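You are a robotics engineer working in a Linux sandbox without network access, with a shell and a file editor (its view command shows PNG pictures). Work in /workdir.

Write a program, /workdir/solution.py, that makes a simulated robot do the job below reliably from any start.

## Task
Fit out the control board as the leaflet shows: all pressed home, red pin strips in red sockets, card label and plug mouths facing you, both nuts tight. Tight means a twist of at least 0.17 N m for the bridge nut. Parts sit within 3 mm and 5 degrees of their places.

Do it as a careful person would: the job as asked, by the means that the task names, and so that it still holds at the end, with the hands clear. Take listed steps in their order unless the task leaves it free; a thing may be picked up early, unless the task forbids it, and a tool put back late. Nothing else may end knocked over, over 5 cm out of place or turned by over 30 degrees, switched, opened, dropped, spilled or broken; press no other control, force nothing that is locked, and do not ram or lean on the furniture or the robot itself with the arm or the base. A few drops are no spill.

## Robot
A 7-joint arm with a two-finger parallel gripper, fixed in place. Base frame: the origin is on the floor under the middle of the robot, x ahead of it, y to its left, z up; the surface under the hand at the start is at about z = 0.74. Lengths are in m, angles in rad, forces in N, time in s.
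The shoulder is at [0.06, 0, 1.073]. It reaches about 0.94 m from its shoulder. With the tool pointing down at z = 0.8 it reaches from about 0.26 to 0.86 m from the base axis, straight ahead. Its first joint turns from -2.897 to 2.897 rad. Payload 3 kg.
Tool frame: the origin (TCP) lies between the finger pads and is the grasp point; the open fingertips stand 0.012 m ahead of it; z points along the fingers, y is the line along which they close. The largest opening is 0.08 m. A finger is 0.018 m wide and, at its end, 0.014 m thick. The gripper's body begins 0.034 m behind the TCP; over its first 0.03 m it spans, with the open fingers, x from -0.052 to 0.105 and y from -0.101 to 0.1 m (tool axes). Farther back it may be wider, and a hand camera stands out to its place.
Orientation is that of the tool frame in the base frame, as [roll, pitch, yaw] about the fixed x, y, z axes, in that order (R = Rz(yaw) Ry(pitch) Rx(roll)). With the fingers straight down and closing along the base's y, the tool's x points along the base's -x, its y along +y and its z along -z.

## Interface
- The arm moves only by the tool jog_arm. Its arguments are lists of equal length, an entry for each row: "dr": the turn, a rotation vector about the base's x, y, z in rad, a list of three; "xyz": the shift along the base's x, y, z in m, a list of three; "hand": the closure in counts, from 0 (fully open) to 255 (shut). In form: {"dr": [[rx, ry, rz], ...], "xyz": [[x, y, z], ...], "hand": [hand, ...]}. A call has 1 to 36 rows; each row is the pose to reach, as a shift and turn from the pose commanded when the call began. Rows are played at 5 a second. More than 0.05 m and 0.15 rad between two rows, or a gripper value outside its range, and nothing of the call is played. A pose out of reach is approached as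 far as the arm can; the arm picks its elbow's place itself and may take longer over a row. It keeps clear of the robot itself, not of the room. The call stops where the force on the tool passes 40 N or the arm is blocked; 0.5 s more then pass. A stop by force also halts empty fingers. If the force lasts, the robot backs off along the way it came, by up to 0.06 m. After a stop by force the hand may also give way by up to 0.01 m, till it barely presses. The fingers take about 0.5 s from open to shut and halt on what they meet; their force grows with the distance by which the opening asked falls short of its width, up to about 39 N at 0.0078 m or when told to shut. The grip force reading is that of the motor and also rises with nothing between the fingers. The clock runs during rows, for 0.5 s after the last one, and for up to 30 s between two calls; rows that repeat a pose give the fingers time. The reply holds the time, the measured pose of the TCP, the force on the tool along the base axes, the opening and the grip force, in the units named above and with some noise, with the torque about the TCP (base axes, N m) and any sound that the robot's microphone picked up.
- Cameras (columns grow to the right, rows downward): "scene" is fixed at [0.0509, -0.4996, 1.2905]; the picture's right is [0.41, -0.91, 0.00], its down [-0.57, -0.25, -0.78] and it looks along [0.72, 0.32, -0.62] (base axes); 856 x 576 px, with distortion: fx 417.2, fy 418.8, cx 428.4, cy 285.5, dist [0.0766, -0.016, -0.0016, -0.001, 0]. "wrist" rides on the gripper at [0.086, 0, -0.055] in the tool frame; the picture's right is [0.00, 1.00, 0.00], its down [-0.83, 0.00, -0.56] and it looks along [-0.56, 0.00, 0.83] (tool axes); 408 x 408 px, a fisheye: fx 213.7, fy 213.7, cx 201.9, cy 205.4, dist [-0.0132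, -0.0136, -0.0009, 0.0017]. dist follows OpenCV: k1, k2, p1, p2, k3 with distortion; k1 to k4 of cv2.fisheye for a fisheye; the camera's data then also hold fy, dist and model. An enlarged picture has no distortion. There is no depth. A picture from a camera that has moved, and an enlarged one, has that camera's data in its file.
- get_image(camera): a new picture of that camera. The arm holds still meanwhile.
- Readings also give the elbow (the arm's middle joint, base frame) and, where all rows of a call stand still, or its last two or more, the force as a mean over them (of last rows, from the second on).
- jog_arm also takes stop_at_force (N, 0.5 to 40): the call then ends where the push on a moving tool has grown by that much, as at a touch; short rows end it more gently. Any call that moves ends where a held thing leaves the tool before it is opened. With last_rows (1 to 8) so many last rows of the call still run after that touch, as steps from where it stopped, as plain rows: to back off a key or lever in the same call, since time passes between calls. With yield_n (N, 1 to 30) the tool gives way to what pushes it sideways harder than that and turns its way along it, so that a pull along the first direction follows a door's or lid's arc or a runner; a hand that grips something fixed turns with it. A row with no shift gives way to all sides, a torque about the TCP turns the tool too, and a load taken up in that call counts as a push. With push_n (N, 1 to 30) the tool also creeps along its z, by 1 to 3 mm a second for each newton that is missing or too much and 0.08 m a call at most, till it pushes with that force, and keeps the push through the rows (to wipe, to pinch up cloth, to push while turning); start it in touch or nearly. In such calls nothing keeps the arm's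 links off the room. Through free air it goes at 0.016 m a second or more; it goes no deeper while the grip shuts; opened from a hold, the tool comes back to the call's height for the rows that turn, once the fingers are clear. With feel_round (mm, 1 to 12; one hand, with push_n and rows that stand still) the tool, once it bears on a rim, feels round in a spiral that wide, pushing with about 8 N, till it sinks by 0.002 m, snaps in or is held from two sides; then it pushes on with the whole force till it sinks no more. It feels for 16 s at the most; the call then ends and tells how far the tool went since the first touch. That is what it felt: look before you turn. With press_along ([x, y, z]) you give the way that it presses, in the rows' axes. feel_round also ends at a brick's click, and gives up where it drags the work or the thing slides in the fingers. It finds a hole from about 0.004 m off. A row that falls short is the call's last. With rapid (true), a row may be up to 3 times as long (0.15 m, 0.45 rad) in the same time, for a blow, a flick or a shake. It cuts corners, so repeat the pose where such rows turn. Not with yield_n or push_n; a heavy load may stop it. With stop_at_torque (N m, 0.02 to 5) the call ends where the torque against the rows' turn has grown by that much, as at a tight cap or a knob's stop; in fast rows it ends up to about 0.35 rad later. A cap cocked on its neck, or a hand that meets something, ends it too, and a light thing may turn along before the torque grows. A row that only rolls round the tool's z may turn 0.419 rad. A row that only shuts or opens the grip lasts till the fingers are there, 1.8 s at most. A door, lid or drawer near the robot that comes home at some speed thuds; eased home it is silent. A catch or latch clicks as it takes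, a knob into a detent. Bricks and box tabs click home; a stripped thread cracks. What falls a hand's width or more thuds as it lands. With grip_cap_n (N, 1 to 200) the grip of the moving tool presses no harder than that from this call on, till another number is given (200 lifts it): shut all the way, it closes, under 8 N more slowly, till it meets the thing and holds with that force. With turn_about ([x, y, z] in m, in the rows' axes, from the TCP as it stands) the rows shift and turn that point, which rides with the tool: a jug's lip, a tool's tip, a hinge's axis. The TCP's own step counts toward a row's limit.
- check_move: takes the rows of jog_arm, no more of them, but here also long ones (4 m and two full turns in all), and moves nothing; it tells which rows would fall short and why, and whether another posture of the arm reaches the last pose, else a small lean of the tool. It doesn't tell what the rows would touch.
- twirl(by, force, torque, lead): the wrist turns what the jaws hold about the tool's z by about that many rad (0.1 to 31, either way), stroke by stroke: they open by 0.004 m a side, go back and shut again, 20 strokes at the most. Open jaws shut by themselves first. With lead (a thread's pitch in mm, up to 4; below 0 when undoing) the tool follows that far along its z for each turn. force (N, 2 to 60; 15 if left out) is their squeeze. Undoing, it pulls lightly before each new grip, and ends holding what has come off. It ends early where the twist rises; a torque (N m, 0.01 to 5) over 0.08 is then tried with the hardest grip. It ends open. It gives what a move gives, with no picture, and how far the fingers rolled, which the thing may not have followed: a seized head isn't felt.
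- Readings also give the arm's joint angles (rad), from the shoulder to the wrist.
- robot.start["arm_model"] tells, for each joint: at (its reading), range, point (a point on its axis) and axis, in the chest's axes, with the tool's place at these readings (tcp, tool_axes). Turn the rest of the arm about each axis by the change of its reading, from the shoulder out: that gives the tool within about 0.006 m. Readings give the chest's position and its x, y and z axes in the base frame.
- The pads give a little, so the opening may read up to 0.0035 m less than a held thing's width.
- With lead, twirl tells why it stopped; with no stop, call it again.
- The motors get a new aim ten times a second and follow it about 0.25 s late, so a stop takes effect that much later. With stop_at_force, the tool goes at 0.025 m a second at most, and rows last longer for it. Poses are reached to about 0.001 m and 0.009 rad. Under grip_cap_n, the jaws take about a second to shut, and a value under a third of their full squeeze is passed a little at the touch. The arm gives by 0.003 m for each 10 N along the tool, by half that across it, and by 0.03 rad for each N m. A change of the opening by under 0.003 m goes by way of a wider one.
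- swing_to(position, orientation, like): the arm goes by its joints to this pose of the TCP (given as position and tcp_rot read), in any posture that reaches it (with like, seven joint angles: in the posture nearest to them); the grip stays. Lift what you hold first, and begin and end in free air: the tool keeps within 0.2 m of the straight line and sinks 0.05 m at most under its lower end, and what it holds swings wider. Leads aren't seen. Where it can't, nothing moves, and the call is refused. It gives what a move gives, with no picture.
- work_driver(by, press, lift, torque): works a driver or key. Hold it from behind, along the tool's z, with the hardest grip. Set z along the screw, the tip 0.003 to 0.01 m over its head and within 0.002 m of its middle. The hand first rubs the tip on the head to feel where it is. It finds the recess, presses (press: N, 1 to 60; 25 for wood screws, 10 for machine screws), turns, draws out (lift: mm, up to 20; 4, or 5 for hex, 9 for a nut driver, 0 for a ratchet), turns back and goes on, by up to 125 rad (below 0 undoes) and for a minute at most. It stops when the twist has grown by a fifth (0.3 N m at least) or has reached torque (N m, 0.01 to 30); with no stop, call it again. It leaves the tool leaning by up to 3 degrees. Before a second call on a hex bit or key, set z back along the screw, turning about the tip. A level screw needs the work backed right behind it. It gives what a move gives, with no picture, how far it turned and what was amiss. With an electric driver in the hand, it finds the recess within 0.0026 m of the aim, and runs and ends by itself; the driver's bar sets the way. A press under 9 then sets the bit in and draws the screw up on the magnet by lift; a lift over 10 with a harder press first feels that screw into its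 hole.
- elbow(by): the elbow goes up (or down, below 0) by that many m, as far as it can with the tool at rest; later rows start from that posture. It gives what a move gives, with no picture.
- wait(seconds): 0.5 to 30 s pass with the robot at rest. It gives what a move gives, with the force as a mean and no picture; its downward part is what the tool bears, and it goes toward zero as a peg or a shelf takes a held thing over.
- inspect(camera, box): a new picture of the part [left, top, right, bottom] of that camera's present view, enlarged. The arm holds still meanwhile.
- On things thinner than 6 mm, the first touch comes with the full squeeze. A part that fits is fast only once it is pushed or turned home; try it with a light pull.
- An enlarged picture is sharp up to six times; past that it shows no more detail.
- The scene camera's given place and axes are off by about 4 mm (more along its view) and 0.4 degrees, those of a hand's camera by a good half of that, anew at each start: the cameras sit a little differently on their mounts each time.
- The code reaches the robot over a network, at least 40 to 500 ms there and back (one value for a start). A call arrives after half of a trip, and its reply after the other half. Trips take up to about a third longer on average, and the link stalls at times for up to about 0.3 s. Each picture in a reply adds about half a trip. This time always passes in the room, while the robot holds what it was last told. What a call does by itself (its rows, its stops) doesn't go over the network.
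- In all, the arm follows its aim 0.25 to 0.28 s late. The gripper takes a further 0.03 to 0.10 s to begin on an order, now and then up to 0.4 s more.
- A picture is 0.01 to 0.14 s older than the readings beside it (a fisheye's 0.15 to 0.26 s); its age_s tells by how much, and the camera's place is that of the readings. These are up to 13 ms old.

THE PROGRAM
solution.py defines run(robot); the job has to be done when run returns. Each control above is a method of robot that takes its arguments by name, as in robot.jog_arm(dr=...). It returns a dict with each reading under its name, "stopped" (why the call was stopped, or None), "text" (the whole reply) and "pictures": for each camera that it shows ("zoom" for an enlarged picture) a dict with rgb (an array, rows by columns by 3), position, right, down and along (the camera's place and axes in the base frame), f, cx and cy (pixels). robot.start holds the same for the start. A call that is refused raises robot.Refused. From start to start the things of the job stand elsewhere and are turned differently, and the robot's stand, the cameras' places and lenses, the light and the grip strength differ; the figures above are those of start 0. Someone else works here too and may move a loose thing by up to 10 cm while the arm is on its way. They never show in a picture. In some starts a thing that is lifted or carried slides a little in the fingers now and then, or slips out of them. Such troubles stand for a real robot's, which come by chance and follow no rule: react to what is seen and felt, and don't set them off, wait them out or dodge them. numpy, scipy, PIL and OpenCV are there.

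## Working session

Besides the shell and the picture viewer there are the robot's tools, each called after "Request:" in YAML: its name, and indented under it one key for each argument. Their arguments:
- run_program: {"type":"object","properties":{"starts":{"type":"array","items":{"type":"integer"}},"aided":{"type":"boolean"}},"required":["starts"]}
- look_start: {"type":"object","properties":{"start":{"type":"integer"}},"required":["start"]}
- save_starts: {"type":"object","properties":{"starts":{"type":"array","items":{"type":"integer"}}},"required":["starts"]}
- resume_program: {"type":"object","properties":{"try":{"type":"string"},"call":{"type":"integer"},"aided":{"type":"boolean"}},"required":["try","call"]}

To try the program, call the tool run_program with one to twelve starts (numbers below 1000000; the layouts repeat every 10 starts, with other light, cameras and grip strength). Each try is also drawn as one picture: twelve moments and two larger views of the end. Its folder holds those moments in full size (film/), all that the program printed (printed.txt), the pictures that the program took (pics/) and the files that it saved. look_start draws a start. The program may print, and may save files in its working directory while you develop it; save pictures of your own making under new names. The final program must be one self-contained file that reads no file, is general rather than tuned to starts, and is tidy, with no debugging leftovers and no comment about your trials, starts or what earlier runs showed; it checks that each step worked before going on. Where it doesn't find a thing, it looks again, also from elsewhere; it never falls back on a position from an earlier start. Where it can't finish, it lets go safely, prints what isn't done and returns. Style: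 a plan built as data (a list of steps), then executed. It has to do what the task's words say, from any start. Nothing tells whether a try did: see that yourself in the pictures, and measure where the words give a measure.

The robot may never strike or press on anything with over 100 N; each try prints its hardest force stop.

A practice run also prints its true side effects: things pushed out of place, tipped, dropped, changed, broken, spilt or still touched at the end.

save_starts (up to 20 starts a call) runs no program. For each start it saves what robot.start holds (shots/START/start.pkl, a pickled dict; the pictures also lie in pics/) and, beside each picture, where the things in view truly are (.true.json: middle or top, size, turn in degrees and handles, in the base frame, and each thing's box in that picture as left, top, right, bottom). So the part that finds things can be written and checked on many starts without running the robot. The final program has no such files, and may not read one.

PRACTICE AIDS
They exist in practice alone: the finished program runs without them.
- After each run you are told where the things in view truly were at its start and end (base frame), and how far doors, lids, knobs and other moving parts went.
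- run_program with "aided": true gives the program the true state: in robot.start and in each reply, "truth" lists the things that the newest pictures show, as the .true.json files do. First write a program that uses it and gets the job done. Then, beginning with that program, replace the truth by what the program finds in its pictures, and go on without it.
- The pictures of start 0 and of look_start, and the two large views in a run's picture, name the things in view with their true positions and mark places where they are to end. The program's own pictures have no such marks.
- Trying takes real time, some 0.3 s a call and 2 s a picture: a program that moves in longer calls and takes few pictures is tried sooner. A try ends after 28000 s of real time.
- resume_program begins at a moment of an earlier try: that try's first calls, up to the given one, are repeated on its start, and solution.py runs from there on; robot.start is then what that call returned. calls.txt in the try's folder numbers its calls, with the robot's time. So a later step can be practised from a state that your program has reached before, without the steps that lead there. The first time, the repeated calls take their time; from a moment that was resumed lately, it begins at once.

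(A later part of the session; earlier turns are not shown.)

```bash
cd /workdir; cat src/45_world.py src/50_arm.py
```

```text
# ---------------------------------------------------------------- what stands where

MAP_CORNER, MAP_SIZE, TALL = np.array([0.1, -0.85]), (1050, 1700), 3.0


class Heights:
    """A map, by the mm, of how high things rise; walls and shelves beyond the table count as tall."""

    def __init__(self, table, level, things):
        self.map = np.full(MAP_SIZE, TALL, np.float32)
        self.map[:int((table[:, 0].min() + 0.1 - MAP_CORNER[0]) / MM)] = level
        middle = table.mean(0)
        cv2.fillConvexPoly(self.map, self.cells(table + 0.02 * unit(middle - table))[:, ::-1], level)
        slabs = [slab for thing in things for slab in self.slabs(thing)]
        for top, corners in sorted(slabs, key=lambda slab: slab[0]):
            cv2.fillConvexPoly(self.map, cv2.convexHull(self.cells(corners, 16)[:, ::-1]), float(top), shift=4)

    @staticmethod
    def slabs(thing):
        """A thing's solids, sliced so that each slice has a nearly level top."""
        doubt = 0 if thing.exact else 2 * MM
        for solid in thing.kind.solids:
            corners, size = solid.corners, solid.hi - solid.lo
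            rise = np.abs(thing.T[2, :3])
            axis = np.argmax(np.where(rise < 0.98, size * rise, 0))
            cuts = np.linspace(solid.lo[axis], solid.hi[axis], int(size[axis] * rise[axis] * (rise[axis] < 0.98) / (3 * MM)) + 2)
            for a, b in zip(cuts, cuts[1:]):
                piece = corners.copy()
                piece[:, axis] = np.clip(piece[:, axis], a, b)
                piece = apply(thing.T, piece)
                yield piece[:, 2].max() + doubt, piece + doubt * unit(piece - piece.mean(0))

    @staticmethod
    def cells(points, fine=1):
        return np.round((points[..., :2] - MAP_CORNER) * (fine / MM)).astype(np.int32)

    def at(self, points, grown=None):
        i, j = np.moveaxis(self.cells(points), -1, 0)
        return (self.map if grown is None else grown)[np.clip(i, 0, MAP_SIZE[0] - 1), np.clip(j, 0, MAP_SIZE[1] - 1)]

    def grown(self, mm):
        return cv2.dilate(self.map, np.ones((2 * mm + 1,) * 2, np.uint8))

    @cached_property
    def near(self):
        return self.grown(1)

    @cached_property
    def wide(self):
        return self.grown(4) + 1.5 * MM

    @cached_property
    def far(self):
        return self.grown(16) + 12 * MM

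    def gap(self, points, grown=None):
        """How far the points could all sink before one touches."""
        return (points[..., 2] - self.at(points, grown)).min(-1)


class World:
    def __init__(self):
        self.table, self.level = rectangle(200, 1100, -750, 750)[:, :2], 0.74
        self.fixtures, self.loose, self.fitted = {}, [], []
        self.maps = {}

    @property
    def things(self):
        return [*self.fixtures.values(), *self.fitted, *self.loose]

    def place(self, kind, T, exact=False):
        """Note where a fixture stands; what has been fitted goes with the board."""
        if kind is BOARD:
            for thing in self.fitted:
                thing.T = T @ inverse(self.fixtures[BOARD].T) @ thing.T
        self.fixtures[kind] = Thing(kind, T, exact)

    def heights(self, *without):
        things = [thing for thing in self.things if thing not in without]
        key = b"".join(thing.T.tobytes() + bytes(int(thing.exact)) for thing in things)
        if key not in self.maps:
            self.maps = dict(list(self.maps.items())[-1:] + [(key, Heights(self.table, self.level, things))])
        return self.maps[key]

    def screens(self, point, *without):
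        """The solids of other things that stand near enough to a point to hide some of it."""
        screens = []
        for thing in self.things:
            lo, hi = thing.kind.shape.core
            local = apply(inverse(thing.T), point)
            near = norm(np.maximum(np.maximum(lo - local, local - hi), 0)) < (0.3 if thing.kind is LEAFLET else 0.06)
            if near.any() and thing not in without:
                screens.append((thing.T, lo[near], hi[near]))
        return screens

    def floor(self, point):
        """The height of the table, tray or board under a point."""
        for thing in self.fixtures.values():
            base, local = thing.kind.solids[0], apply(inverse(thing.T), point)
            if thing.kind is not LEAFLET and (local > base.lo)[:2].all() and (local < base.hi)[:2].all():
                return thing.T[2, 3] + base.hi[2]
        return self.level

    def holders(self, kind):
        """Poses of a kind with its tips at the mouths of its holders, and how deep each holder is."""
        return [(self.fixtures[owner].T @ pose(p=np.array([x, y, top]) * MM), min(top - TRAY_FLOOR, kind.tongue) * MM)
                for owner, (x, y, _, _, top) in kind.holders]

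    def identify(self, kinds, point, views, *without):
        """Each plausible kind's best match near a point, the best first."""
        patches, screens = [Patch(view, point) for view in views], self.screens(point, *without)
        floor, heights = self.floor(point), self.heights(*self.loose)
        hued = [kind for kind in kinds if kind not in COLOURLESS
                and max(patch.area(kind.solids[0].colour) for patch in patches) > 12]
        matches = []
        for group in (hued, [kind for kind in kinds if kind in COLOURLESS]):
            rated = [(kind, guesses(kind, patches, floor, 3)) for kind in group]
            for kind, found in rated:
                held = [shifted(T, -depth * UP) for T, depth in self.holders(kind)]
                starts = [T for T in held if norm(apply(T, kind.shape.middle) - point) < 20 * MM]
                starts += [T for T, score in found if score > 0.55 * max(score for _, found in rated for _, score in found)]
                if starts:
                    matches.append((kind, best_match(kind, starts, views, screens,
                                                     lambda T: len(views) * likelihood(kind, T, heights, floor))))
            if any(m.good and m.colour > 0.7 for _, m in matches):
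                break
        return sorted(matches, key=lambda found: -found[1].score * found[1].edges)

    def free_spots(self, *without, avoid=()):
        """Places on the bare table within easy reach, the roomiest first."""
        heights, step = self.heights(*without), 10
        free = (heights.wide[::step, ::step] < self.level + 2 * MM).astype(np.uint8)
        for point in avoid:
            cv2.circle(free, (heights.cells(point)[::-1] // step).tolist(), 3, 0, -1)
        cells = np.stack(np.meshgrid(*map(np.arange, free.shape), indexing="ij"), -1) * step * MM + MAP_CORNER
        room = np.minimum(cv2.distanceTransform(free, cv2.DIST_L2, 5) * step * MM, 0.13)
        worth = room - 0.25 * np.abs(norm(cells) - 0.5) - 0.05 * np.abs(cells[..., 1])
        worth[(inset_in(self.table, cells) < 0.08) | (room < 0.04) | (norm(cells) > 0.72)] = -1
        while worth.max() > -1:
            spot = cells.reshape(-1, 2)[worth.argmax()]
            worth[norm(cells - spot) < 0.12] = -1
            yield np.r_[spot, self.level]


def likelihood(kind, T, heights, floor):
    """A bonus for standing upright, less what speaks against a pose that floats or is sunk in the ground."""
    points = apply(T, kind.shape.corners)
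    floating = heights.gap(apply(T, kind.shape.cloud), heights.near) - 2 * MM
    sunk = floor - points[:, 2].min() - 2 * MM
    return 12 * (T[2, 2] > 0.999) - 15 * np.clip(max(floating, sunk) / MM, 0, 4)


def overlap(a, b):
    """Whether two things would take up much the same room."""
    for one, other in ((a, b), (b, a)):
        local = apply(inverse(other.T) @ one.T, one.kind.shape.skin)
        corners = other.kind.shape.corners
        if ((local > corners.min(0)) & (local < corners.max(0))).all(1).mean() > 0.2:
            return True
    return False


# ---------------------------------------------------------------- the arm's reach and bulk

WIDEST = 0.08
FINGER_POINTS = np.vstack([shell(PAD, 2.5 * MM)] + [shell(solid, 4 * MM) for solid in FINGER[1:]])
BODY_POINTS = np.vstack([shell(solid, 8 * MM) for solid in HAND] + [shell(WRIST, 16 * MM)])
BALL = sphere(60)


def downward(yaw, pitch=0):
    """The tool pointing down with its camera looking toward yaw; pitch leans the hand that way and lifts the camera."""
    return turn("z", yaw) @ turn("y", pitch) @ np.diag([-1.0, 1, -1])


def yaw_of(T):
    return heading(T[:3, 1]) - 90


def finger_points(least, most=0):
    """Points on the fingers as they move between two openings."""
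    openings = np.linspace(least, most, int((most - least) / 0.028) + 2) if most > least else [least]
    return np.vstack([(FINGER_POINTS + [0, opening / 2, 0]) * [1, side, 1] for opening in openings for side in SIDES])


def hand_gap(T, heights, fingers):
    """How far the hand could sink before it touches something."""
    return min(heights.gap(apply(T, fingers), heights.near), heights.gap(apply(T, BODY_POINTS), heights.wide))


class Chain:
    """The arm's joints."""

    def __init__(self, start):
        model, chest = start["arm_model"], pose(np.array(start["chest axes"]).T, start["chest position"])
        self.zero, (self.lo, self.hi) = np.array(model["at"]), np.array(model["range"]).T + [[0.1], [-0.1]]
        self.lo[3] = 0.65   # keeps the elbow from locking
        self.points, self.axes = apply(chest, model["point"]), unit(np.array(model["axis"]) @ chest[:3, :3].T)
        self.tool = chest @ pose(Rotation.from_matrix(np.array(model["tool_axes"]).T).as_matrix(), model["tcp"])
        self.wrist = apply(inverse(self.tool), self.points[5])
        self.stretch = norm(self.forward(np.r_[self.zero[:3], self.lo[3:]])[1][5] - self.points[1])

    def spare(self, goal):
        """How much of the arm's stretch a pose leaves unused."""
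        shoulder = apply(inverse(goal), self.points[1])
        return self.stretch - np.hypot(norm(shoulder[:2]) - norm(self.wrist[:2]), shoulder[2] - self.wrist[2])

    def forward(self, q):
        """The tool's pose, and each joint's point and axis."""
        R, shift, (points, axes) = np.eye(3), np.zeros(3), np.empty((2, 7, 3))
        for k in range(7):
            points[k], axes[k] = R @ self.points[k] + shift, R @ self.axes[k]
            R = R @ rotmat(self.axes[k] * (q[k] - self.zero[k]))
            shift = points[k] - R @ self.points[k]
        return pose(R, shift) @ self.tool, points, axes

    def solve(self, goal, q):
        """Joint angles near q for a pose, with the elbow as upright as may be, and the error that is left."""
        weight = np.array([1, 1, 1, 0.25, 0.25, 0.25])
        for k in range(40):
            T, points, axes = self.forward(q)
            error = np.r_[goal[:3, 3] - T[:3, 3], rotvec(goal[:3, :3] @ T[:3, :3].T)] * weight
            J = np.c_[np.cross(axes, T[:3, 3] - points), axes].T * weight[:, None]
            pull, free = -q * [0, 0, 0.7, 0, 0.05, 0, 0] * (k < 20), np.ones(7)
            for _ in range(3):
                part = J * free
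                step = pull * free + part.T @ np.linalg.solve(part @ part.T + 1e-4 * np.eye(6), error - part @ pull)
                stuck = ((q <= self.lo) & (step < 0)) | ((q >= self.hi) & (step > 0))
                if not stuck.any():
                    break
                free[stuck] = 0
            q = np.clip(q + step * min(1, 0.4 / (np.abs(step).max() + 1e-9)), self.lo, self.hi)
            if np.abs(step).max() < 2e-3:
                break
        return q, norm(error)

    def posture(self, goal):
        """Easy joint angles for a pose, or None."""
        azimuth = np.radians(heading(goal[:3, 3] - self.points[0]))
        middle = (self.lo[6] + self.hi[6]) / 2
        roll = middle + wrapped(azimuth - np.radians(yaw_of(goal)) - middle, 2 * np.pi)
        for seed in (roll, 2 * middle - roll) if abs(roll - middle) > 2.2 else (roll,):
            q, error = self.solve(goal, np.clip([azimuth, 0.4, 0, 2, 0, 0.8, seed], self.lo, self.hi))
            if error < MM and abs(q[2]) < 0.5 and self.lo[6] + 0.1 < q[6] < self.hi[6] - 0.1:
                return q
        return None

    def bulk(self, q):
        """Points on the forearm and the wrist."""
        _, points, axes = self.forward(q)
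        middles = [*np.linspace(points[3], points[4], 6), *(points[5] + 0.065 * side * axes[5] for side in SIDES)]
        return (np.array(middles)[:, None] + 0.06 * BALL).reshape(-1, 3)

    def reaches(self, goal, heights):
        q = self.posture(goal)
        return q is not None and heights.gap(self.bulk(q), heights.wide) > 0


# ---------------------------------------------------------------- driving the arm

ROW_SHIFT, ROW_TURN, SWING_HEIGHT = 0.04, 7, 0.16


def straight(A, B, step=ROW_SHIFT):
    count = int(max(norm(B[:3, 3] - A[:3, 3]) / step, degrees_apart(A, B) / ROW_TURN)) + 1
    return [blend(A, B, k / count) for k in range(1, count + 1)]


class Arm:
    """Drives the arm. The tool lands a little beside its aim, anew each time, so the aim is kept track of apart."""

    def __init__(self, robot, world):
        self.robot, self.world, self.reading = robot, world, robot.start
        self.chain, self.camera = Chain(robot.start), Camera(robot.start["pictures"]["wrist"], self.T)
        self.aim, self.landings = self.T, 0     # the commanded pose, and the number of readings that it rests on
        self.asked = self.opening               # the opening that the hand is told to keep
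        self.load = None                        # the thing in the hand, with its pose in the tool's frame
        self.sounds = ""

    @property
    def T(self):
        return pose(Rotation.from_euler("xyz", self.reading["tcp_rot"]).as_matrix(), self.reading["position"])

    @property
    def q(self):
        return np.array(self.reading["joint angles"])

    @property
    def opening(self):
        return self.reading["opening"]

    @property
    def force(self):
        return np.array(self.reading.get("mean force", self.reading["ft_force"]))

    def heed(self, reply, aim=None):
        """Take in the reply to a move, with the aim that it left if that is known; says why it was stopped, if it was."""
        self.reading, self.sounds = reply, self.sounds + str(reply.get("heard", ""))
        self.aim, self.landings = (self.T, 0) if aim is None or reply["stopped"] else (aim, self.landings)
        return reply["stopped"]

    def jog(self, rows, **options):
        """Play poses as rows, in as many calls as that takes; says why it was stopped, if it was."""
        plain, start = "push_n" not in options, self.aim
        calm = len(rows) > 1 and np.allclose(rows[-1], rows[-2])
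        while rows:
            aim = self.aim
            count = next((k for k, row in enumerate(rows) if k == 36 or degrees_apart(row, aim) > 140), len(rows))
            if degrees_apart(rows[0], aim) > 8.5 or norm(rows[0][:3, 3] - aim[:3, 3]) > 0.049:
                return "the arm fell short"
            reply = self.robot.jog_arm(
                xyz=[(row[:3, 3] - aim[:3, 3]).tolist() for row in rows[:count]],
                dr=[rotvec(row[:3, :3] @ aim[:3, :3].T).tolist() for row in rows[:count]],
                hand=[int(round(255 * np.clip(1 - self.asked / WIDEST, 0, 1)))] * count, **options)
            if stopped := self.heed(reply, rows[count - 1] if plain else None):
                return stopped
            rows = rows[count:]
        if plain and calm and norm((self.aim - start)[:3, 3]) > MM and norm(self.force) < 2:
            self.landings += 1
            self.aim = blend(self.aim, self.T, max(1 / self.landings, 0.25))
        return None

    def play(self, rows, **options):
        if stopped := self.jog(rows, **options):
            raise Trouble(stopped)

    def rest(self, rows, **options):
        self.play([self.aim] * rows, **options)

    def plumb(self, goal, slow_start=0.0, slow_end=0.0):
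        """Rows straight up or down to a pose, slow over the first and the last stretch."""
        height, done, rows = self.aim[2, 3] - goal[2, 3], 0, []
        while done < abs(height):
            done += 2.5 * MM if done < slow_start or abs(height) - done < slow_end + 6 * MM * bool(slow_end) else 8 * MM
            rows.append(shifted(goal, np.sign(height) * max(abs(height) - done, 0) * UP))
        return rows + [goal] * 2

    def rise(self, height):
        self.play(self.plumb(shifted(self.aim, height * UP), slow_start=5 * MM))

    def open_to(self, opening):
        self.asked = opening
        self.rest(3)

    def push(self, force, rows, **options):
        """Bear straight down with a force."""
        self.rest(rows, push_n=force, press_along=[0, 0, -1], **options)

    def swing(self, goal, q):
        angles = Rotation.from_matrix(goal[:3, :3]).as_euler("xyz")
        try:
            reply = self.robot.swing_to(position=goal[:3, 3].tolist(), orientation=angles.tolist(), like=q.tolist())
        except self.robot.Refused:
            return
        if stopped := self.heed(reply):
            raise Trouble(stopped)
        self.play(straight(self.aim, shifted(goal, 2 * MM * UP)) + [shifted(goal, 2 * MM * UP)] * 2)

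    def outline(self):
        """Points on the hand and on what it holds."""
        points = [finger_points(self.opening, self.asked)[::5], BODY_POINTS]
        if self.load:
            points.append(apply(self.load.T, self.load.kind.shape.cloud[::3]))
        return np.vstack(points)

    def ways(self, goal):
        """Ways to a pose, the lowest first: rows up and across, the joint angles there, and rows in and down."""
        start, base, level = self.aim, self.chain.points[0], self.world.level
        short = norm((goal - start)[:2, 3]) < 0.2 and degrees_apart(start, goal) < 20 and abs(self.q[2]) < 0.4
        for height, radius in itertools.product((0.05, 0.09, 0.13)[:3 * short] + (0.17, 0.22, 0.29, 0.36), (1, 0.6, 0.45)):
            z = max(level + height, min(start[2, 3], goal[2, 3]))
            ups = [shifted(T, max(z - T[2, 3], 0) * UP) for T in (start, goal)]
            outs = [(T[:3, 3] - base) * [1, 1, 0] for T in ups]
            a, b = [shifted(T, -unit(out) * max(norm(out) - radius, 0)) for T, out in zip(ups, outs)]
            if not short and self.world.heights().gap(apply(b, BODY_POINTS), self.world.heights().far) < 0.09:
                continue
            qa, qb = self.chain.solve(a, self.q)[0], self.chain.posture(b)
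            if qb is None:
                continue
            turns = [self.chain.forward(qa + share * (qb - qa))[0] for share in np.linspace(0, 1, 9)]
            count = int(max(norm((b - a)[:3, 3]) / ROW_SHIFT, 8 * max(map(degrees_apart, turns, turns[1:])) / ROW_TURN)) + 1
            across = [pose(self.chain.forward(qa + k / count * (qb - qa))[0][:3, :3], a[:3, 3] + k / count * (b - a)[:3, 3])
                      for k in range(1, count)]
            out = straight(start, ups[0]) + [ups[0]] + straight(ups[0], a) + across + [b]
            yield out, qb, straight(b, ups[1]) + [ups[1]] + straight(ups[1], goal, ROW_SHIFT / 2), out[len(straight(start, ups[0])):] + straight(b, ups[1])

    def travel(self, goal):
        """Go to a pose by the lowest way that keeps well clear of everything."""
        heights, points = self.world.heights(), self.outline()
        way = next((way for grown in (heights.far, heights.wide) for way in self.ways(goal)
                    if all(heights.gap(apply(T, points), grown) > 5 * MM for T in way[3])), None)
        if way is None:
            raise Trouble("no clear way for the arm")
        out, q, down, _ = way
        stopped = self.jog(out)
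        if stopped and "short" not in stopped:
            raise Trouble(stopped)
        if np.abs(self.q - q).max() > 0.35 and out[-1][2, 3] > self.world.level + SWING_HEIGHT:
            sweep = [self.chain.forward(self.q + share * (q - self.q))[0] for share in np.linspace(0, 1, 12)]
            if all(heights.gap(apply(T, points), heights.far) > 0.035 for T in sweep):
                self.swing(out[-1], q)
        if norm((self.T - out[-1])[:3, 3]) > 0.01 or degrees_apart(self.T, out[-1]) > 2:
            raise Trouble("the arm fell short")
        self.play([row for row in down if norm((row - out[-1])[:3, 3]) > MM] + [goal] * 2)

    def wide_view(self):
        picture = self.robot.get_image(camera="wrist")["pictures"]["wrist"]
        return View(self.camera.undistorted(picture), self.camera, self.opening)

    def close_view(self, point, radius=32 * MM):
        reply = self.robot.inspect(camera="wrist", box=self.camera.box(self.T, point, radius))
        return View(reply["pictures"]["zoom"], self.camera, self.opening)
```

```bash
cd /workdir; cat src/55_look.py src/60_plan.py
```

```text
# ---------------------------------------------------------------- looking round

KIT = [BLUE_DRIVER] * 4 + [GOLD_DRIVER] * 2 + FUSES + [PLUG] * 3 + [STICK, CARD, RADIO, RELAY, NUT, NUT]
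SURVEY_HEIGHT, TILE = 0.36, 0.23
CALIBRATION_STOPS = [  # the hand's yaw and pitch; the azimuth, slant and length of the line of sight
    (0, 0, 50, 36, 0.25), (0, 0, -50, 36, 0.25), (0, 25, 0, 15, 0.16), (0, 0, 0, 44, 0.19),
    (90, 0, 45, 32, 0.22), (160, 20, 160, 15, 0.25), (-90, 0, -45, 32, 0.22)]


@dataclass(eq=False)
class Place:
    """A point that is to be seen closely from several sides."""
    point: np.ndarray
    views: list = field(default_factory=list)
    wanted: int = 2
    radius: float = 32 * MM


def merged(points, reach=19 * MM):
    """One point for each huddle of points."""
    huddles = []
    for point in points:
        near = next((huddle for huddle in huddles if norm((np.mean(huddle, 0) - point)[:2]) < reach), None)
        if near is None:
            huddles.append([point])
        else:
            near.append(point)
    return [np.mean(huddle, 0) for huddle in huddles]


class Lookout:
    """Keeps the world in step with what the wrist camera shows."""

    def __init__(self, arm):
        self.arm, self.world, self.camera = arm, arm.world, arm.camera
        self.surveys, self.calibrated = 0, False

    def missing(self):
        kinds = KIT + [BRIDGE]
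        for thing in self.world.loose + self.world.fitted:
            kinds.remove(thing.kind)
        return kinds

    def aimed(self, R, point, azimuth, slant, distance):
        """The tool's pose for a line of sight that falls on a point, slanting from the vertical toward an azimuth."""
        sight = np.sin(np.radians(slant)) * bearing(azimuth) - np.cos(np.radians(slant)) * UP
        return pose(R, point - distance * sight - R @ self.camera.mount[:3, 3])

    def roomy(self, T):
        heights = self.world.heights()
        return heights.gap(apply(T, self.arm.outline()), heights.far) > 10 * MM and self.arm.chain.reaches(T, heights)

    def sweep(self):
        """Wide views and enlarged tiles of the whole table, each time from somewhat elsewhere."""
        offset = np.array([(0, 0), (0.07, 0.07), (0.03, -0.07)][self.surveys % 3])
        self.surveys += 1
        wide, tiles, side = [], [], np.sign(self.arm.T[1, 3] + 1e-9)
        for x, rows, way in ((0.40, (0.39, 0.62), side), (0.62, (0.85,), -side)):
            for y in way * TILE * np.array([2, 0, -2]):
                self.arm.travel(pose(downward(0), (*(offset + (x, 0.9 * y)), self.world.level + SURVEY_HEIGHT)))
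                wide.append(self.arm.wide_view())
                tiles += [self.arm.close_view(np.array([row, y + k * TILE / 2, self.world.level]), 0.56 * TILE)
                          for row in rows for k in SIDES]
        return wide, tiles

    def feel_level(self, tiles):
        """Learn the table's height by a light touch where it is bare."""
        arm, world = self.arm, self.world
        avoid = [point for view in tiles for point, _ in strays(view, world.things, world.table, world.level)]
        spot = next(world.free_spots(avoid=avoid), None)
        if spot is None:
            raise Trouble("no bare spot on the table")
        arm.asked = 0
        arm.travel(pose(downward(0), spot + (FINGERTIP + 15 * MM) * UP))
        arm.push(3, 14)
        world.level = arm.T[2, 3] - FINGERTIP
        arm.rise(0.05)
        arm.asked = WIDEST

    def calibrate(self):
        """Learn the camera's mounting errors from views of the board from all round."""
        board, views = self.world.fixtures[BOARD], []
        board.T[2, 3] = self.world.level
        for yaw, pitch, azimuth, slant, distance in CALIBRATION_STOPS:
            stops = (self.aimed(downward(yaw, pitch), board.T[:3, 3], azimuth, slant, distance + more) for more in (0, 0.05, 0.1))
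            stop = next(filter(self.roomy, stops), None)
            if stop is not None:
                self.arm.travel(stop)
                views += [self.arm.close_view(apply(board.T, [0.055 * k, 0, 0.015]), 0.045) for k in SIDES]
        for spreads in (2 * ROUGH, 1.4 * ROUGH, ROUGH, FINE):
            board.T = fit_camera(self.camera, BOARD.shape, board.T, views, spreads)
        self.calibrated = board.exact = match(BOARD.shape, board.T, views).edges > 0.7
        if not board.exact:
            raise Trouble("the camera's views of the board don't agree")

    def refit_fixtures(self, wide, tiles):
        """Find the board, trays and leaflet, or follow them where they are still about in place."""
        world = self.world
        lost = [kind for kind in (BOARD, DRIVER_TRAY, FITTINGS_TRAY, LEAFLET) if kind not in world.fixtures]
        for kind in (BOARD, DRIVER_TRAY, FITTINGS_TRAY):
            if kind not in lost and match(kind.shape, fit(kind.shape, world.fixtures[kind].T, tiles, ROUGH, ON_TABLE), tiles).edges < 0.3:
                lost.append(kind)
        if lost:
            world.table, found = find_fixtures(wide, tiles, world.level)
            for kind in lost:
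                if found[kind] is None:
                    raise Trouble(f"the {kind.name} isn't in sight")
                world.place(kind, found[kind].T)
            world.place(LEAFLET_FOOT, foot_of(world.fixtures[LEAFLET], world.level).T)
        if not self.calibrated:
            self.feel_level(tiles)
            self.calibrate()
            for view in wide + tiles:
                view.correct()
        elif not world.fixtures[BOARD].exact:
            world.place(BOARD, fit(BOARD.shape, world.fixtures[BOARD].T, tiles, ROUGH, ON_TABLE))
            self.examine(world.fixtures[BOARD])
        for kind in (DRIVER_TRAY, FITTINGS_TRAY, LEAFLET):
            T = world.fixtures[kind].T
            T = shifted(T, (world.level + 7 * MM * (kind is LEAFLET) - T[2, 3]) * UP)
            world.place(kind, fit(kind.shape, T, tiles, ROUGH, ON_TABLE), exact=True)

    def survey(self):
        """Look over the whole table and bring the list of loose things up to date."""
        world = self.world
        self.arm.asked = WIDEST
        wide, tiles = self.sweep()
        if not world.fixtures:
            self.camera.cast = colour_cast(tiles)
        self.refit_fixtures(wide, tiles)
        world.loose = [thing for thing in world.loose if self.still_there(thing, tiles)]
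        if BRIDGE in self.missing():
            found = find_bridge(tiles, world.things, world.level)
            if found:
                world.loose.append(Thing(BRIDGE, found.T))
        tried = []
        while set(self.missing()) - {BRIDGE}:
            points = [point for view in tiles for point, _ in strays(view, world.things, world.table, world.level)]
            points = [np.r_[point[:2], world.floor(point) + 9 * MM] for point in points]
            points = [apply(T, kind.shape.middle - depth * UP) for kind in (CARD, STICK) if kind in self.missing()
                      for T, depth in world.holders(kind)] + points
            points = merged([point for point in points if all(norm((point - other)[:2]) > 10 * MM for other in tried)])
            if not points:
                break
            tried += points
            places = [Place(point) for point in points]
            self.take_stock(places)
            tiles += [view for place in places for view in place.views]
        for tray_thing in (world.fixtures[DRIVER_TRAY], world.fixtures[FITTINGS_TRAY]):
            tray_thing.T = fit(tray_thing.kind.shape, tray_thing.T, tiles, FINE[:3], ON_TABLE)

    def still_there(self, thing, tiles):
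        showing = [view for view in tiles if view.inside(thing.middle)]
        matches = [match(thing.kind.shape, thing.T, [view], self.world.screens(thing.middle, thing)) for view in showing]
        return any(m.edges > 0.3 and m.colour > 0.5 for m in matches)

    def serves(self, T, place, heights):
        """Whether the camera would see a place well from there, and from a new side."""
        eye = T @ self.camera.mount
        sight = place.point - eye[:3, 3]
        if not (0.15 < norm(sight) < 0.3 and 20 < degrees_between(sight, -UP) < 50):
            return False
        if degrees_between(sight, eye[:3, 2]) > 38 or (sight @ T[:3, 2]) < -sight @ T[:3, 0]:
            return False
        if any(degrees_between(sight, place.point - view.eye) < 36 for view in place.views):
            return False
        return heights.gap(place.point - np.outer(np.arange(12, 150, 3) * MM, unit(sight))) > 4 * MM

    def vantage(self, place, places, heights):
        """A pose from which to see a place and as many of the others as may be, and the places that it serves."""
        here = self.arm.T
        for pitch, distance in ((0, 0.215), (-20, 0.24), (-35, 0.28), (20, 0.26)):
            stops = []
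            for yaw in (yaw_of(here), 0, 60, -60, 120, -120, 180):
                for aside, slant in itertools.product((-60, -35, 0, 35, 60), (28, 40, 48)):
                    T = self.aimed(downward(yaw, pitch), place.point, yaw + aside, slant, distance)
                    if self.serves(T, place, heights):
                        served = [other for other in places if self.serves(T, other, heights)]
                        effort = 3 * norm((T - here)[:3, 3]) + degrees_apart(T, here) / 45 + abs(wrapped(yaw)) / 200
                        stops.append((effort - len(served) + abs(slant - 42) / 20, T, served))
            for _, T, served in sorted(stops, key=lambda stop: stop[0]):
                if self.roomy(T):
                    return T, served
        return None, []

    def look_at(self, places, *without):
        """Give each place its close views, sharing the stops."""
        heights = self.world.heights(*without)
        while places := [place for place in places if len(place.views) < place.wanted]:
            first = min(places, key=lambda place: norm(place.point - self.arm.T[:3, 3]))
            stop, served = self.vantage(first, places, heights)
            if stop is None:
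                first.wanted = len(first.views)
                continue
            self.arm.travel(stop)
            for place in served:
                place.views.append(self.arm.close_view(place.point, place.radius))

    def examine(self, thing):
        """Fix the pose of the bridge or the board by close views of both its ends."""
        shape = thing.kind.shape
        places = [Place(apply(thing.T, [0.075 * side, 0, 0.012]), radius=0.05) for side in SIDES]
        self.look_at(places, thing)
        views = [view for place in places for view in place.views]
        screens = [screen for place in places for screen in self.world.screens(place.point, thing)]
        give = ON_TABLE if thing.kind is BOARD else FREE
        T = polished(shape, fit(shape, thing.T, views, 1.5 * ROUGH, give, screens=screens), views, screens, give)
        if match(shape, T, views, screens).edges < 0.55:
            if thing in self.world.loose:
                self.world.loose.remove(thing)
            raise Trouble(f"the {thing.kind.name} isn't where it was")
        if thing.kind is BOARD:
            self.world.place(BOARD, T, exact=True)
        else:
            thing.T, thing.exact, thing.views = T, True, views

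    def take_stock(self, places):
        """Look closely at places and add what lies there to the loose things; doubtful ones get more views."""
        world, found = self.world, []
        for last in (False, False, True):
            self.look_at(places)
            doubtful = []
            for place in places:
                if len(place.views) < 2 or any(norm(thing.middle - place.point) < 12 * MM for _, thing in found):
                    continue
                matches = world.identify(set(self.missing()) - {BRIDGE}, place.point, place.views)
                if not matches or not matches[0][1].fair:
                    continue
                kind, best = matches[0]
                if best.good or last and best.edges > 0.6 and best.lead > 10:
                    found.append((best, Thing(kind, best.T, True, place.views)))
                else:
                    place.point, place.wanted = apply(best.T, kind.shape.middle), len(place.views) + 1
                    doubtful.append(place)
            places = doubtful
        for _, thing in sorted(found, key=lambda item: -item[0].score / item[0].views):
            if thing.kind in self.missing() and not any(overlap(thing, other) for other in world.loose + world.fitted):
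                world.loose.append(thing)


# ---------------------------------------------------------------- choosing grips

CLEARANCE, RELEASE = 0.8 * MM, 3 * MM
JAW_ROOM = {5 * MM: 0, 3 * MM: 0.6, 1.8 * MM: 1.6}  # between each open pad and the thing, and what that costs
EASY_FIT, EASY_TURN, EASY_CARRY, DARING = 3, 9.2, 6, 30  # what a move may cost


@lru_cache(None)
def profile(kind, axis):
    """A kind seen along one of its axes: a grid of points, and how far it extends each way at each of them."""
    corners, across = kind.shape.corners, np.arange(3) != axis
    lines = [spaced(a, b, kind.shape.step / 3) if keep else [0] for a, b, keep in zip(corners.min(0), corners.max(0), across)]
    points = np.stack(np.meshgrid(*lines), -1).reshape(-1, 3)
    lo, hi = np.full(len(points), np.inf), np.full(len(points), -np.inf)
    for solid in kind.solids:
        middle, half = (solid.lo + solid.hi) / 2, (solid.hi - solid.lo) / 2
        inside = (np.abs(points - middle) <= half)[:, across].all(1)
        depth = np.full(len(points), half[axis])
        if solid.round and axis < 2:
            depth = np.sqrt(np.maximum(half[0] ** 2 - (points - middle)[:, 1 - axis] ** 2, 0))
        lo[inside] = np.minimum(lo, middle[axis] - depth)[inside]
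        hi[inside] = np.maximum(hi, middle[axis] + depth)[inside]
    return points[hi > lo], lo[hi > lo], hi[hi > lo]


@dataclass
class Pinch:
    """How the pads meet a kind when the tool stands at G in the kind's frame."""
    G: np.ndarray
    area: float = 0.0           # of the smaller of the two contacts, in mm squared
    width: float = 0.0
    centre: np.ndarray = None   # of the contacts

    @classmethod
    def at(cls, kind, G):
        axis = np.abs(G[:3, 1]).argmax()
        points, lo, hi = profile(kind, axis)
        x, z = ((points - G[:3, 3]) @ G[:3, [0, 2]]).T
        outside = np.maximum(np.abs(x) - PAD.hi[0], np.maximum(z - PAD.hi[2], PAD.lo[2] - z))
        near, under = outside < 0.7 * MM, outside < 0
        if not under.any() or z.min() < PALM.hi[2] + 5 * MM:
            return cls(G)
        bottom, top = lo[near].min(), hi[near].max()
        touched = min(under & (hi > top - 0.6 * MM), under & (lo < bottom + 0.6 * MM), key=np.count_nonzero)
        if not touched.any() or top - bottom > WIDEST - 12 * MM:
            return cls(G)
        G = G.copy()
        G[axis, 3] = (bottom + top) / 2
        return cls(G, np.count_nonzero(touched) * (kind.step / 3) ** 2, top - bottom, points[touched].mean(0))


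def closing_along(axis, degrees):
< truncated lines 295-301 >
...et along the pads."""
    R = closing_along(axis, degrees)
    extent = (kind.shape.corners - kind.shape.middle) @ R
    reach = min(extent[:, 0].max(), 0.06)
    found = []
    for offset in np.linspace(-1, 1, 9) * reach:
        depths = np.arange(extent[:, 2].min() + 3 * MM, extent[:, 2].max() + 6 * MM, MM) - FINGERTIP
        options = [Pinch.at(kind, pose(R, kind.shape.middle + R @ [offset, 0, depth])) for depth in depths]
        fullest = max(option.area for option in options)
        found += [option for option in options if option.area > 0.97 * fullest][:1]
    return found


@dataclass
class Move:
    """Take a thing, which has the pose start once the jaws have shut, and bring it to the pose goal."""
    thing: Thing
    start: np.ndarray
    pinch: Pinch
    opening: float
    goal: np.ndarray
    way: str    # into its "socket", into a "holder", onto the "table", or by a "drag"
    cost: float = 0.0


def tilt_of(R):
    return degrees_between(R[:3, 2], -UP)


def squared(R):
    """The nearest attitude in which one of a thing's axes is vertical."""
    axis = R[:3, np.abs(R[2, :3]).argmax()]
    return least_turn(axis, UP * np.sign(axis[2])) @ R[:3, :3]


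def resting(kind, R, spot):
    middle = R @ kind.shape.middle
    return pose(R, spot - [middle[0], middle[1], (kind.shape.corners @ R[2]).min()])


def safe_lean(kind, R, hinge):
    """How far a kind that stands in attitude R may lean about a level hinge and still drop back on its feet."""
    corners = (kind.shape.corners - kind.shape.middle) @ R.T
    feet = corners[corners[:, 2] < corners[:, 2].min() + MM]
    return 0.62 * np.degrees(np.arctan2(np.abs(feet @ np.cross(hinge, UP)).max(), -feet[0, 2]))


def breadth(thing, tool):
    """The opening that just spans a thing."""
    return 2 * np.abs(apply(inverse(tool) @ thing.T, thing.kind.shape.corners)[:, 1]).max()


def attitudes(thing, axes):
    """Ways to shut the jaws on a thing: its pose afterwards, the closing axis and the tool's turn about that."""
    spins = range(0, 180, 15) if thing.kind.round and thing.tilt < 30 else (0,)
    for spin, axis in itertools.product(spins, axes):
        T = thing.T @ pose(turn("z", spin))
        closing = T[:3, axis]
        if abs(closing[2]) * np.ptp(thing.kind.shape.corners[:, axis]) < MM and abs(closing[2]) < 0.45:
            T = turned(T, least_turn(closing, closing * [1, 1, 0]), thing.middle)
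        for degrees in range(0, 360, 3):
            if abs(closing[2]) < 0.45 and tilt_of(T[:3, :3] @ closing_along(axis, degrees)) < 56:
                yield T, axis, degrees


def carrying(kind):
    """The cost of a grip that only has to carry the thing."""
    return lambda pinch: np.inf if pinch.area < 8 else (
        16 / np.sqrt(pinch.area) + 2 * norm(pinch.centre - kind.shape.middle) / kind.shape.radius)


class Planner:
    """Finds the next move that brings a thing nearer to its seat on the board."""

    def __init__(self, world, chain, seat):
        self.world, self.chain, self.seat = world, chain, seat
        self.reached, self.prospects = {}, {}

    def next_move(self, things):
        """The simplest move for one of some like things; failing all, one that clears a neighbour away."""
        for tactic, limit in ((self.direct, EASY_FIT), (self.stand_up, EASY_TURN), (self.restage, EASY_CARRY),
                              (self.drag, EASY_CARRY), (self.direct, DARING), (self.stand_up, DARING),
                              (self.restage, DARING), (self.snatch, DARING)):
            for thing in things:
                if move := tactic(thing, self.world.heights(thing), limit):
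                    return move
        for other in sorted(self.world.loose, key=lambda other: norm(other.middle - things[0].middle)):
            if other not in things and norm(other.middle - things[0].middle) < other.kind.shape.radius + 0.07:
                if move := self.restage(other, self.world.heights(other), DARING, onward=False):
                    return move
        return None

    def reaches(self, T, heights):
        if self.chain.spare(T) < 0:
            return False
        key = (np.round(T[:3, :3] * 10).astype(int).tobytes(), np.round(T[:3, 3] / 0.02).astype(int).tobytes())
        if key not in self.reached:
            self.reached[key] = self.chain.reaches(T, heights) and self.chain.posture(shifted(T, 0.05 * UP)) is not None
        return self.reached[key]

    def promising(self, kind, T, heights):
        """Whether there is an easy move for a thing that was set down so."""
        thing = Thing(kind, pose(squared(T), T[:3, 3]), True)
        key = np.round(thing.T * 500).astype(int).tobytes()
        if key not in self.prospects:
            self.prospects[key] = self.direct(thing, heights, EASY_FIT) or self.stand_up(thing, heights, EASY_TURN)
        return self.prospects[key]

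    def options(self, thing, heights, axes, goals, worth):
        """Grips that seem to leave room for the hand, each with its goals, the cheapest first."""
        options, shape = [], thing.kind.shape
        for (T, axis, degrees), flip in itertools.product(attitudes(thing, axes), (0, 180)):
            G = pose(closing_along(axis, degrees) @ turn("z", flip), shape.middle)
            if self.chain.spare(T @ G) > -shape.radius and heights.gap(apply(T @ G, BODY_POINTS)) > -shape.radius:
                cost, ends = tilt_of(T @ G) / 25, sorted(goals(T, G), key=lambda end: end[0])
                options += [(cost + ends[0][0] + worth(pinch), cost, T, pinch.G @ pose(turn("z", flip)), pinch.width, ends)
                            for pinch in pinches(thing.kind, axis, degrees) if ends]
        return sorted(options, key=lambda option: option[0])

    def search(self, thing, heights, limit, way, axes, goals, worth, look_ahead=False):
        """The cheapest move to one of goals(T, G), which are (cost, pose); worth(pinch) is a grip's cost."""
        kind, best = thing.kind, None
        for least, base, T, G, width, ends in self.options(thing, heights, axes, goals, worth):
            if least > limit - 0.2 * bool(best):
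                break
            span = breadth(thing, T @ G)
            if span > WIDEST - 10 * MM:
                continue
            gaps = {room: hand_gap(T @ G, heights, finger_points(width, span + 2 * room)) for room in JAW_ROOM}
            room = next(room for room in JAW_ROOM if min(gaps[room], CLEARANCE) > min(max(gaps.values()), CLEARANCE) - 0.3 * MM)
            G = inverse(T) @ shifted(T @ G, max(CLEARANCE - gaps[room], 0) * UP)
            base += JAW_ROOM[room]
            if base + ends[0][0] + worth(Pinch.at(kind, G)) > limit or not self.reaches(T @ G, heights):
                continue
            for extra, goal in ends:
                gap = hand_gap(goal @ G, heights, finger_points(width, width + 2 * RELEASE))
                pinch = Pinch.at(kind, inverse(goal) @ shifted(goal @ G, max(CLEARANCE - gap, 0) * UP))
                if (base + extra + worth(pinch) < limit and self.reaches(goal @ pinch.G, heights)
                        and hand_gap(T @ pinch.G, heights, finger_points(pinch.width, span + 2 * room)) > CLEARANCE / 2
                        and (not look_ahead or self.promising(kind, goal, heights))):
                    limit = base + extra + worth(pinch)
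                    best = Move(thing, T, pinch, span + 2 * room, goal, way, limit)
                    break
        return best

    def direct(self, thing, heights, limit):
        """Straight into the socket, with a full grip across the thing's depth."""
        kind = thing.kind
        seats = [self.seat @ pose(turn("z", spin)) for spin in range(0, 360, 30 if kind.round else 360 if kind.handed else 180)]
        fullest, length = max(pinch.area for pinch in pinches(kind, 1, 180)), np.ptp(kind.shape.corners[:, 0])

        def goals(_, G):
            return [(tilt_of(G) / 10, seat) for seat in seats if tilt_of(G) < (1 if kind in (NUT, BRIDGE) else 25)]

        def worth(pinch):
            if pinch.area < 0.4 * fullest or abs(pinch.centre[0]) > 0.17 * length:
                return np.inf
            return 4 * (1 - pinch.area / fullest) + 13 * abs(pinch.centre[0]) / length

        return self.search(thing, heights, limit, "socket", [1], goals, worth) if thing.tilt < 60 else None

    def stand_up(self, thing, heights, limit):
        """Turn a lying thing a quarter, onto its feet or into a holder in a tray."""
        if thing.tilt < 45:
            return None
        kind, spots = thing.kind, list(itertools.islice(self.world.free_spots(thing), 2))
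        holding = bool(kind.holders) and thing.tilt < 135
        seats = [shifted(T, -depth * UP) @ pose(turn("z", spin)) for T, depth in self.world.holders(kind) for spin in (0, 180)
                 if heights.at(apply(T, kind.shape.corners * [1, 1, 0])).max() < T[2, 3] + 1.5 * MM]

        def goals(T, G):
            hinge, found = squared(T) @ G[:3, 1], []
            for side in SIDES:
                R = rotmat(side * hinge * np.pi / 2) @ squared(T)
                if R[2, 2] < squared(T)[2, 2] + 0.5:
                    continue
                for lean in np.arange(0, 10 if holding else safe_lean(kind, R, hinge), 3):
                    leaning = rotmat(-side * np.radians(lean) * hinge) @ R
                    tool = leaning @ G[:3, :3]
                    cost = lean / 4 + tilt_of(tool) / 25
                    if tilt_of(tool) > (42 if tool[2, 0] < 0 else 55):
                        continue
                    if holding:
                        found += [(cost, seat @ pose(R.T @ leaning)) for seat in seats]
                    else:
                        found += [(cost + abs(yaw) / 200 + k, resting(kind, turn("z", yaw - yaw_of(tool)) @ leaning, spot))
                                  for k, spot in enumerate(spots) for yaw in (0, 45, -45, 90, -90)]
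            return found

        return self.search(thing, heights, limit, "holder" if holding else "table", range(3), goals, carrying(kind), holding)

    def restage(self, thing, heights, limit, onward=True):
        """Lay a thing on the bare table; if it is to go onward, where it can be taken the right way."""
        kind, spots = thing.kind, itertools.islice(self.world.free_spots(thing), 3)
        if kind.holders and thing.tilt < 45:
            return None
        stages = [(k, resting(kind, turn("z", yaw) @ squared(thing.T), spot)) for k, spot in enumerate(spots) for yaw in range(0, 360, 30)]
        stages = [(k, T) for k, T in stages if heights.gap(apply(T, kind.shape.cloud), heights.far) > -13 * MM]

        def goals(_, G):
            return [(k / 2 + abs(wrapped(yaw_of(stage @ G))) / 200, stage) for k, stage in stages]

        look_ahead = onward and (thing.tilt < 45 or limit < DARING)
        return self.search(thing, heights, limit, "table", range(3), goals, carrying(kind), look_ahead)

    def snatch(self, thing, heights, limit):
        """Take a thing that is nearly out of reach any way at all, askew or off centre, and lay it on the bare table."""
        cloud = apply(thing.T, thing.kind.shape.cloud)

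        def grip(lean_x, lean_y, yaw, *offset):
            T = pose(rotmat(np.radians([lean_x, lean_y, 0])) @ downward(yaw), thing.middle) @ pose(p=np.array(offset) * MM)
            local = apply(inverse(T), cloud)
            between = (np.abs(local[:, 0]) < PAD.hi[0]) & (local[:, 2] > PAD.lo[2]) & (local[:, 2] < PAD.hi[2])
            return T, between, local[between, 1], breadth(thing, T) + 6 * MM

        def cost(values):
            T, between, across, opening = grip(*values)
            fingers, body = apply(T, finger_points(0, opening)[::3]), apply(T, BODY_POINTS)
            sunk = np.r_[heights.at(fingers, heights.near) - fingers[:, 2], heights.at(body, heights.wide) - body[:, 2]]
            faults = (np.clip(sunk / MM + 1.5, 0, 3).sum() / 10 + max(-self.chain.spare(T), 0) / MM
                      + max(opening - WIDEST, 0) / MM + 50 * max(0.2 - between.mean(), 0))
            if faults or not self.reaches(T, heights):
                return limit + 1 + faults
            askew = np.degrees(np.arccos(min(np.abs(T[:3, 1] @ thing.T[:3, :3]).max(), 1)))
            return (2 / between.mean() + askew / 10 + abs(across.mean()) / (10 * MM) + 6 * abs(T[2, 1])
                    + 3 * ramp(self.chain.spare(T), 6 * MM, 0))

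        bounds = [(-55, 55), (-55, 55), (-180, 180), (-14, 14), (-30, 30), (-20, 8)]
        best = differential_evolution(cost, bounds, strategy="rand1bin", maxiter=110, popsize=11, recombination=0.9, tol=0, polish=False)
        tool, between, across, opening = grip(*best.x)
        start = shifted(thing.T, -across.mean() * tool[:3, 1])
        pinch = Pinch(inverse(start) @ tool, between.sum(), np.ptp(across))
        for spot, yaw in itertools.product(self.world.free_spots(thing), (0, 180, 90, -90)):
            goal = resting(thing.kind, turn("z", yaw - yaw_of(tool)) @ start[:3, :3], spot)
            goal = shifted(goal, max(CLEARANCE - hand_gap(goal @ pinch.G, heights, finger_points(0, opening)), 0) * UP)
            if best.fun < limit and goal[2, 3] < start[2, 3] + 0.01 and self.reaches(goal @ pinch.G, heights):
                return Move(thing, start, pinch, opening, goal, "table", best.fun)
        return None

    def drag(self, thing, heights, limit):
        """Slide a flat thing under the shut fingertips to where the jaws fit round it."""
        cloud, tips = apply(thing.T, thing.kind.shape.cloud), finger_points(0)
        if np.ptp(cloud[:, 2]) > 9 * MM:
            return None
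        over = np.r_[thing.middle[:2], cloud[:, 2].max() + FINGERTIP]
        tools = [pose(downward(yaw), over) @ pose(p=(x * MM, y * MM, 0))
                 for x, y in sorted(itertools.product((0, -3.5, 3.5, -7, 7), (0, -6, 6, -12, 12)), key=lambda at: np.hypot(*at))
                 for yaw in sorted(range(-180, 180, 15), key=abs)]
        tools = [T for T in tools if hand_gap(T, heights, tips) > 2 * MM and self.reaches(T, heights)]
        ring = np.array([radius * MM * bearing(a) for radius in range(12, 40, 3) for a in range(0, 360, 10)])
        ways = [np.outer(np.arange(3, length + 1, 3) * MM, bearing(a)) for length in (12, 21, 30, 45, 60) for a in range(0, 360, 15)]
        ways = [way for way in ways if heights.gap(cloud + way[:, None]).min() > -MM
                and heights.gap(cloud + way[-1], heights.near) > -MM]
        ways.sort(key=lambda way: np.mean(heights.at(thing.middle + way[-1] + ring) > thing.middle[2]) + norm(way[-1]))
        for way in ways[:40:2] if tools else ():
            tool = next((T for T in tools if all(hand_gap(shifted(T, shift), heights, tips) > 2 * MM for shift in way[::-2])), None)
            goal = shifted(thing.T, way[-1])
            if tool is not None and self.restage(Thing(thing.kind, goal, True), heights, limit):
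                return Move(thing, thing.T, Pinch(inverse(thing.T) @ tool), 0, goal, "drag")
        return None
```

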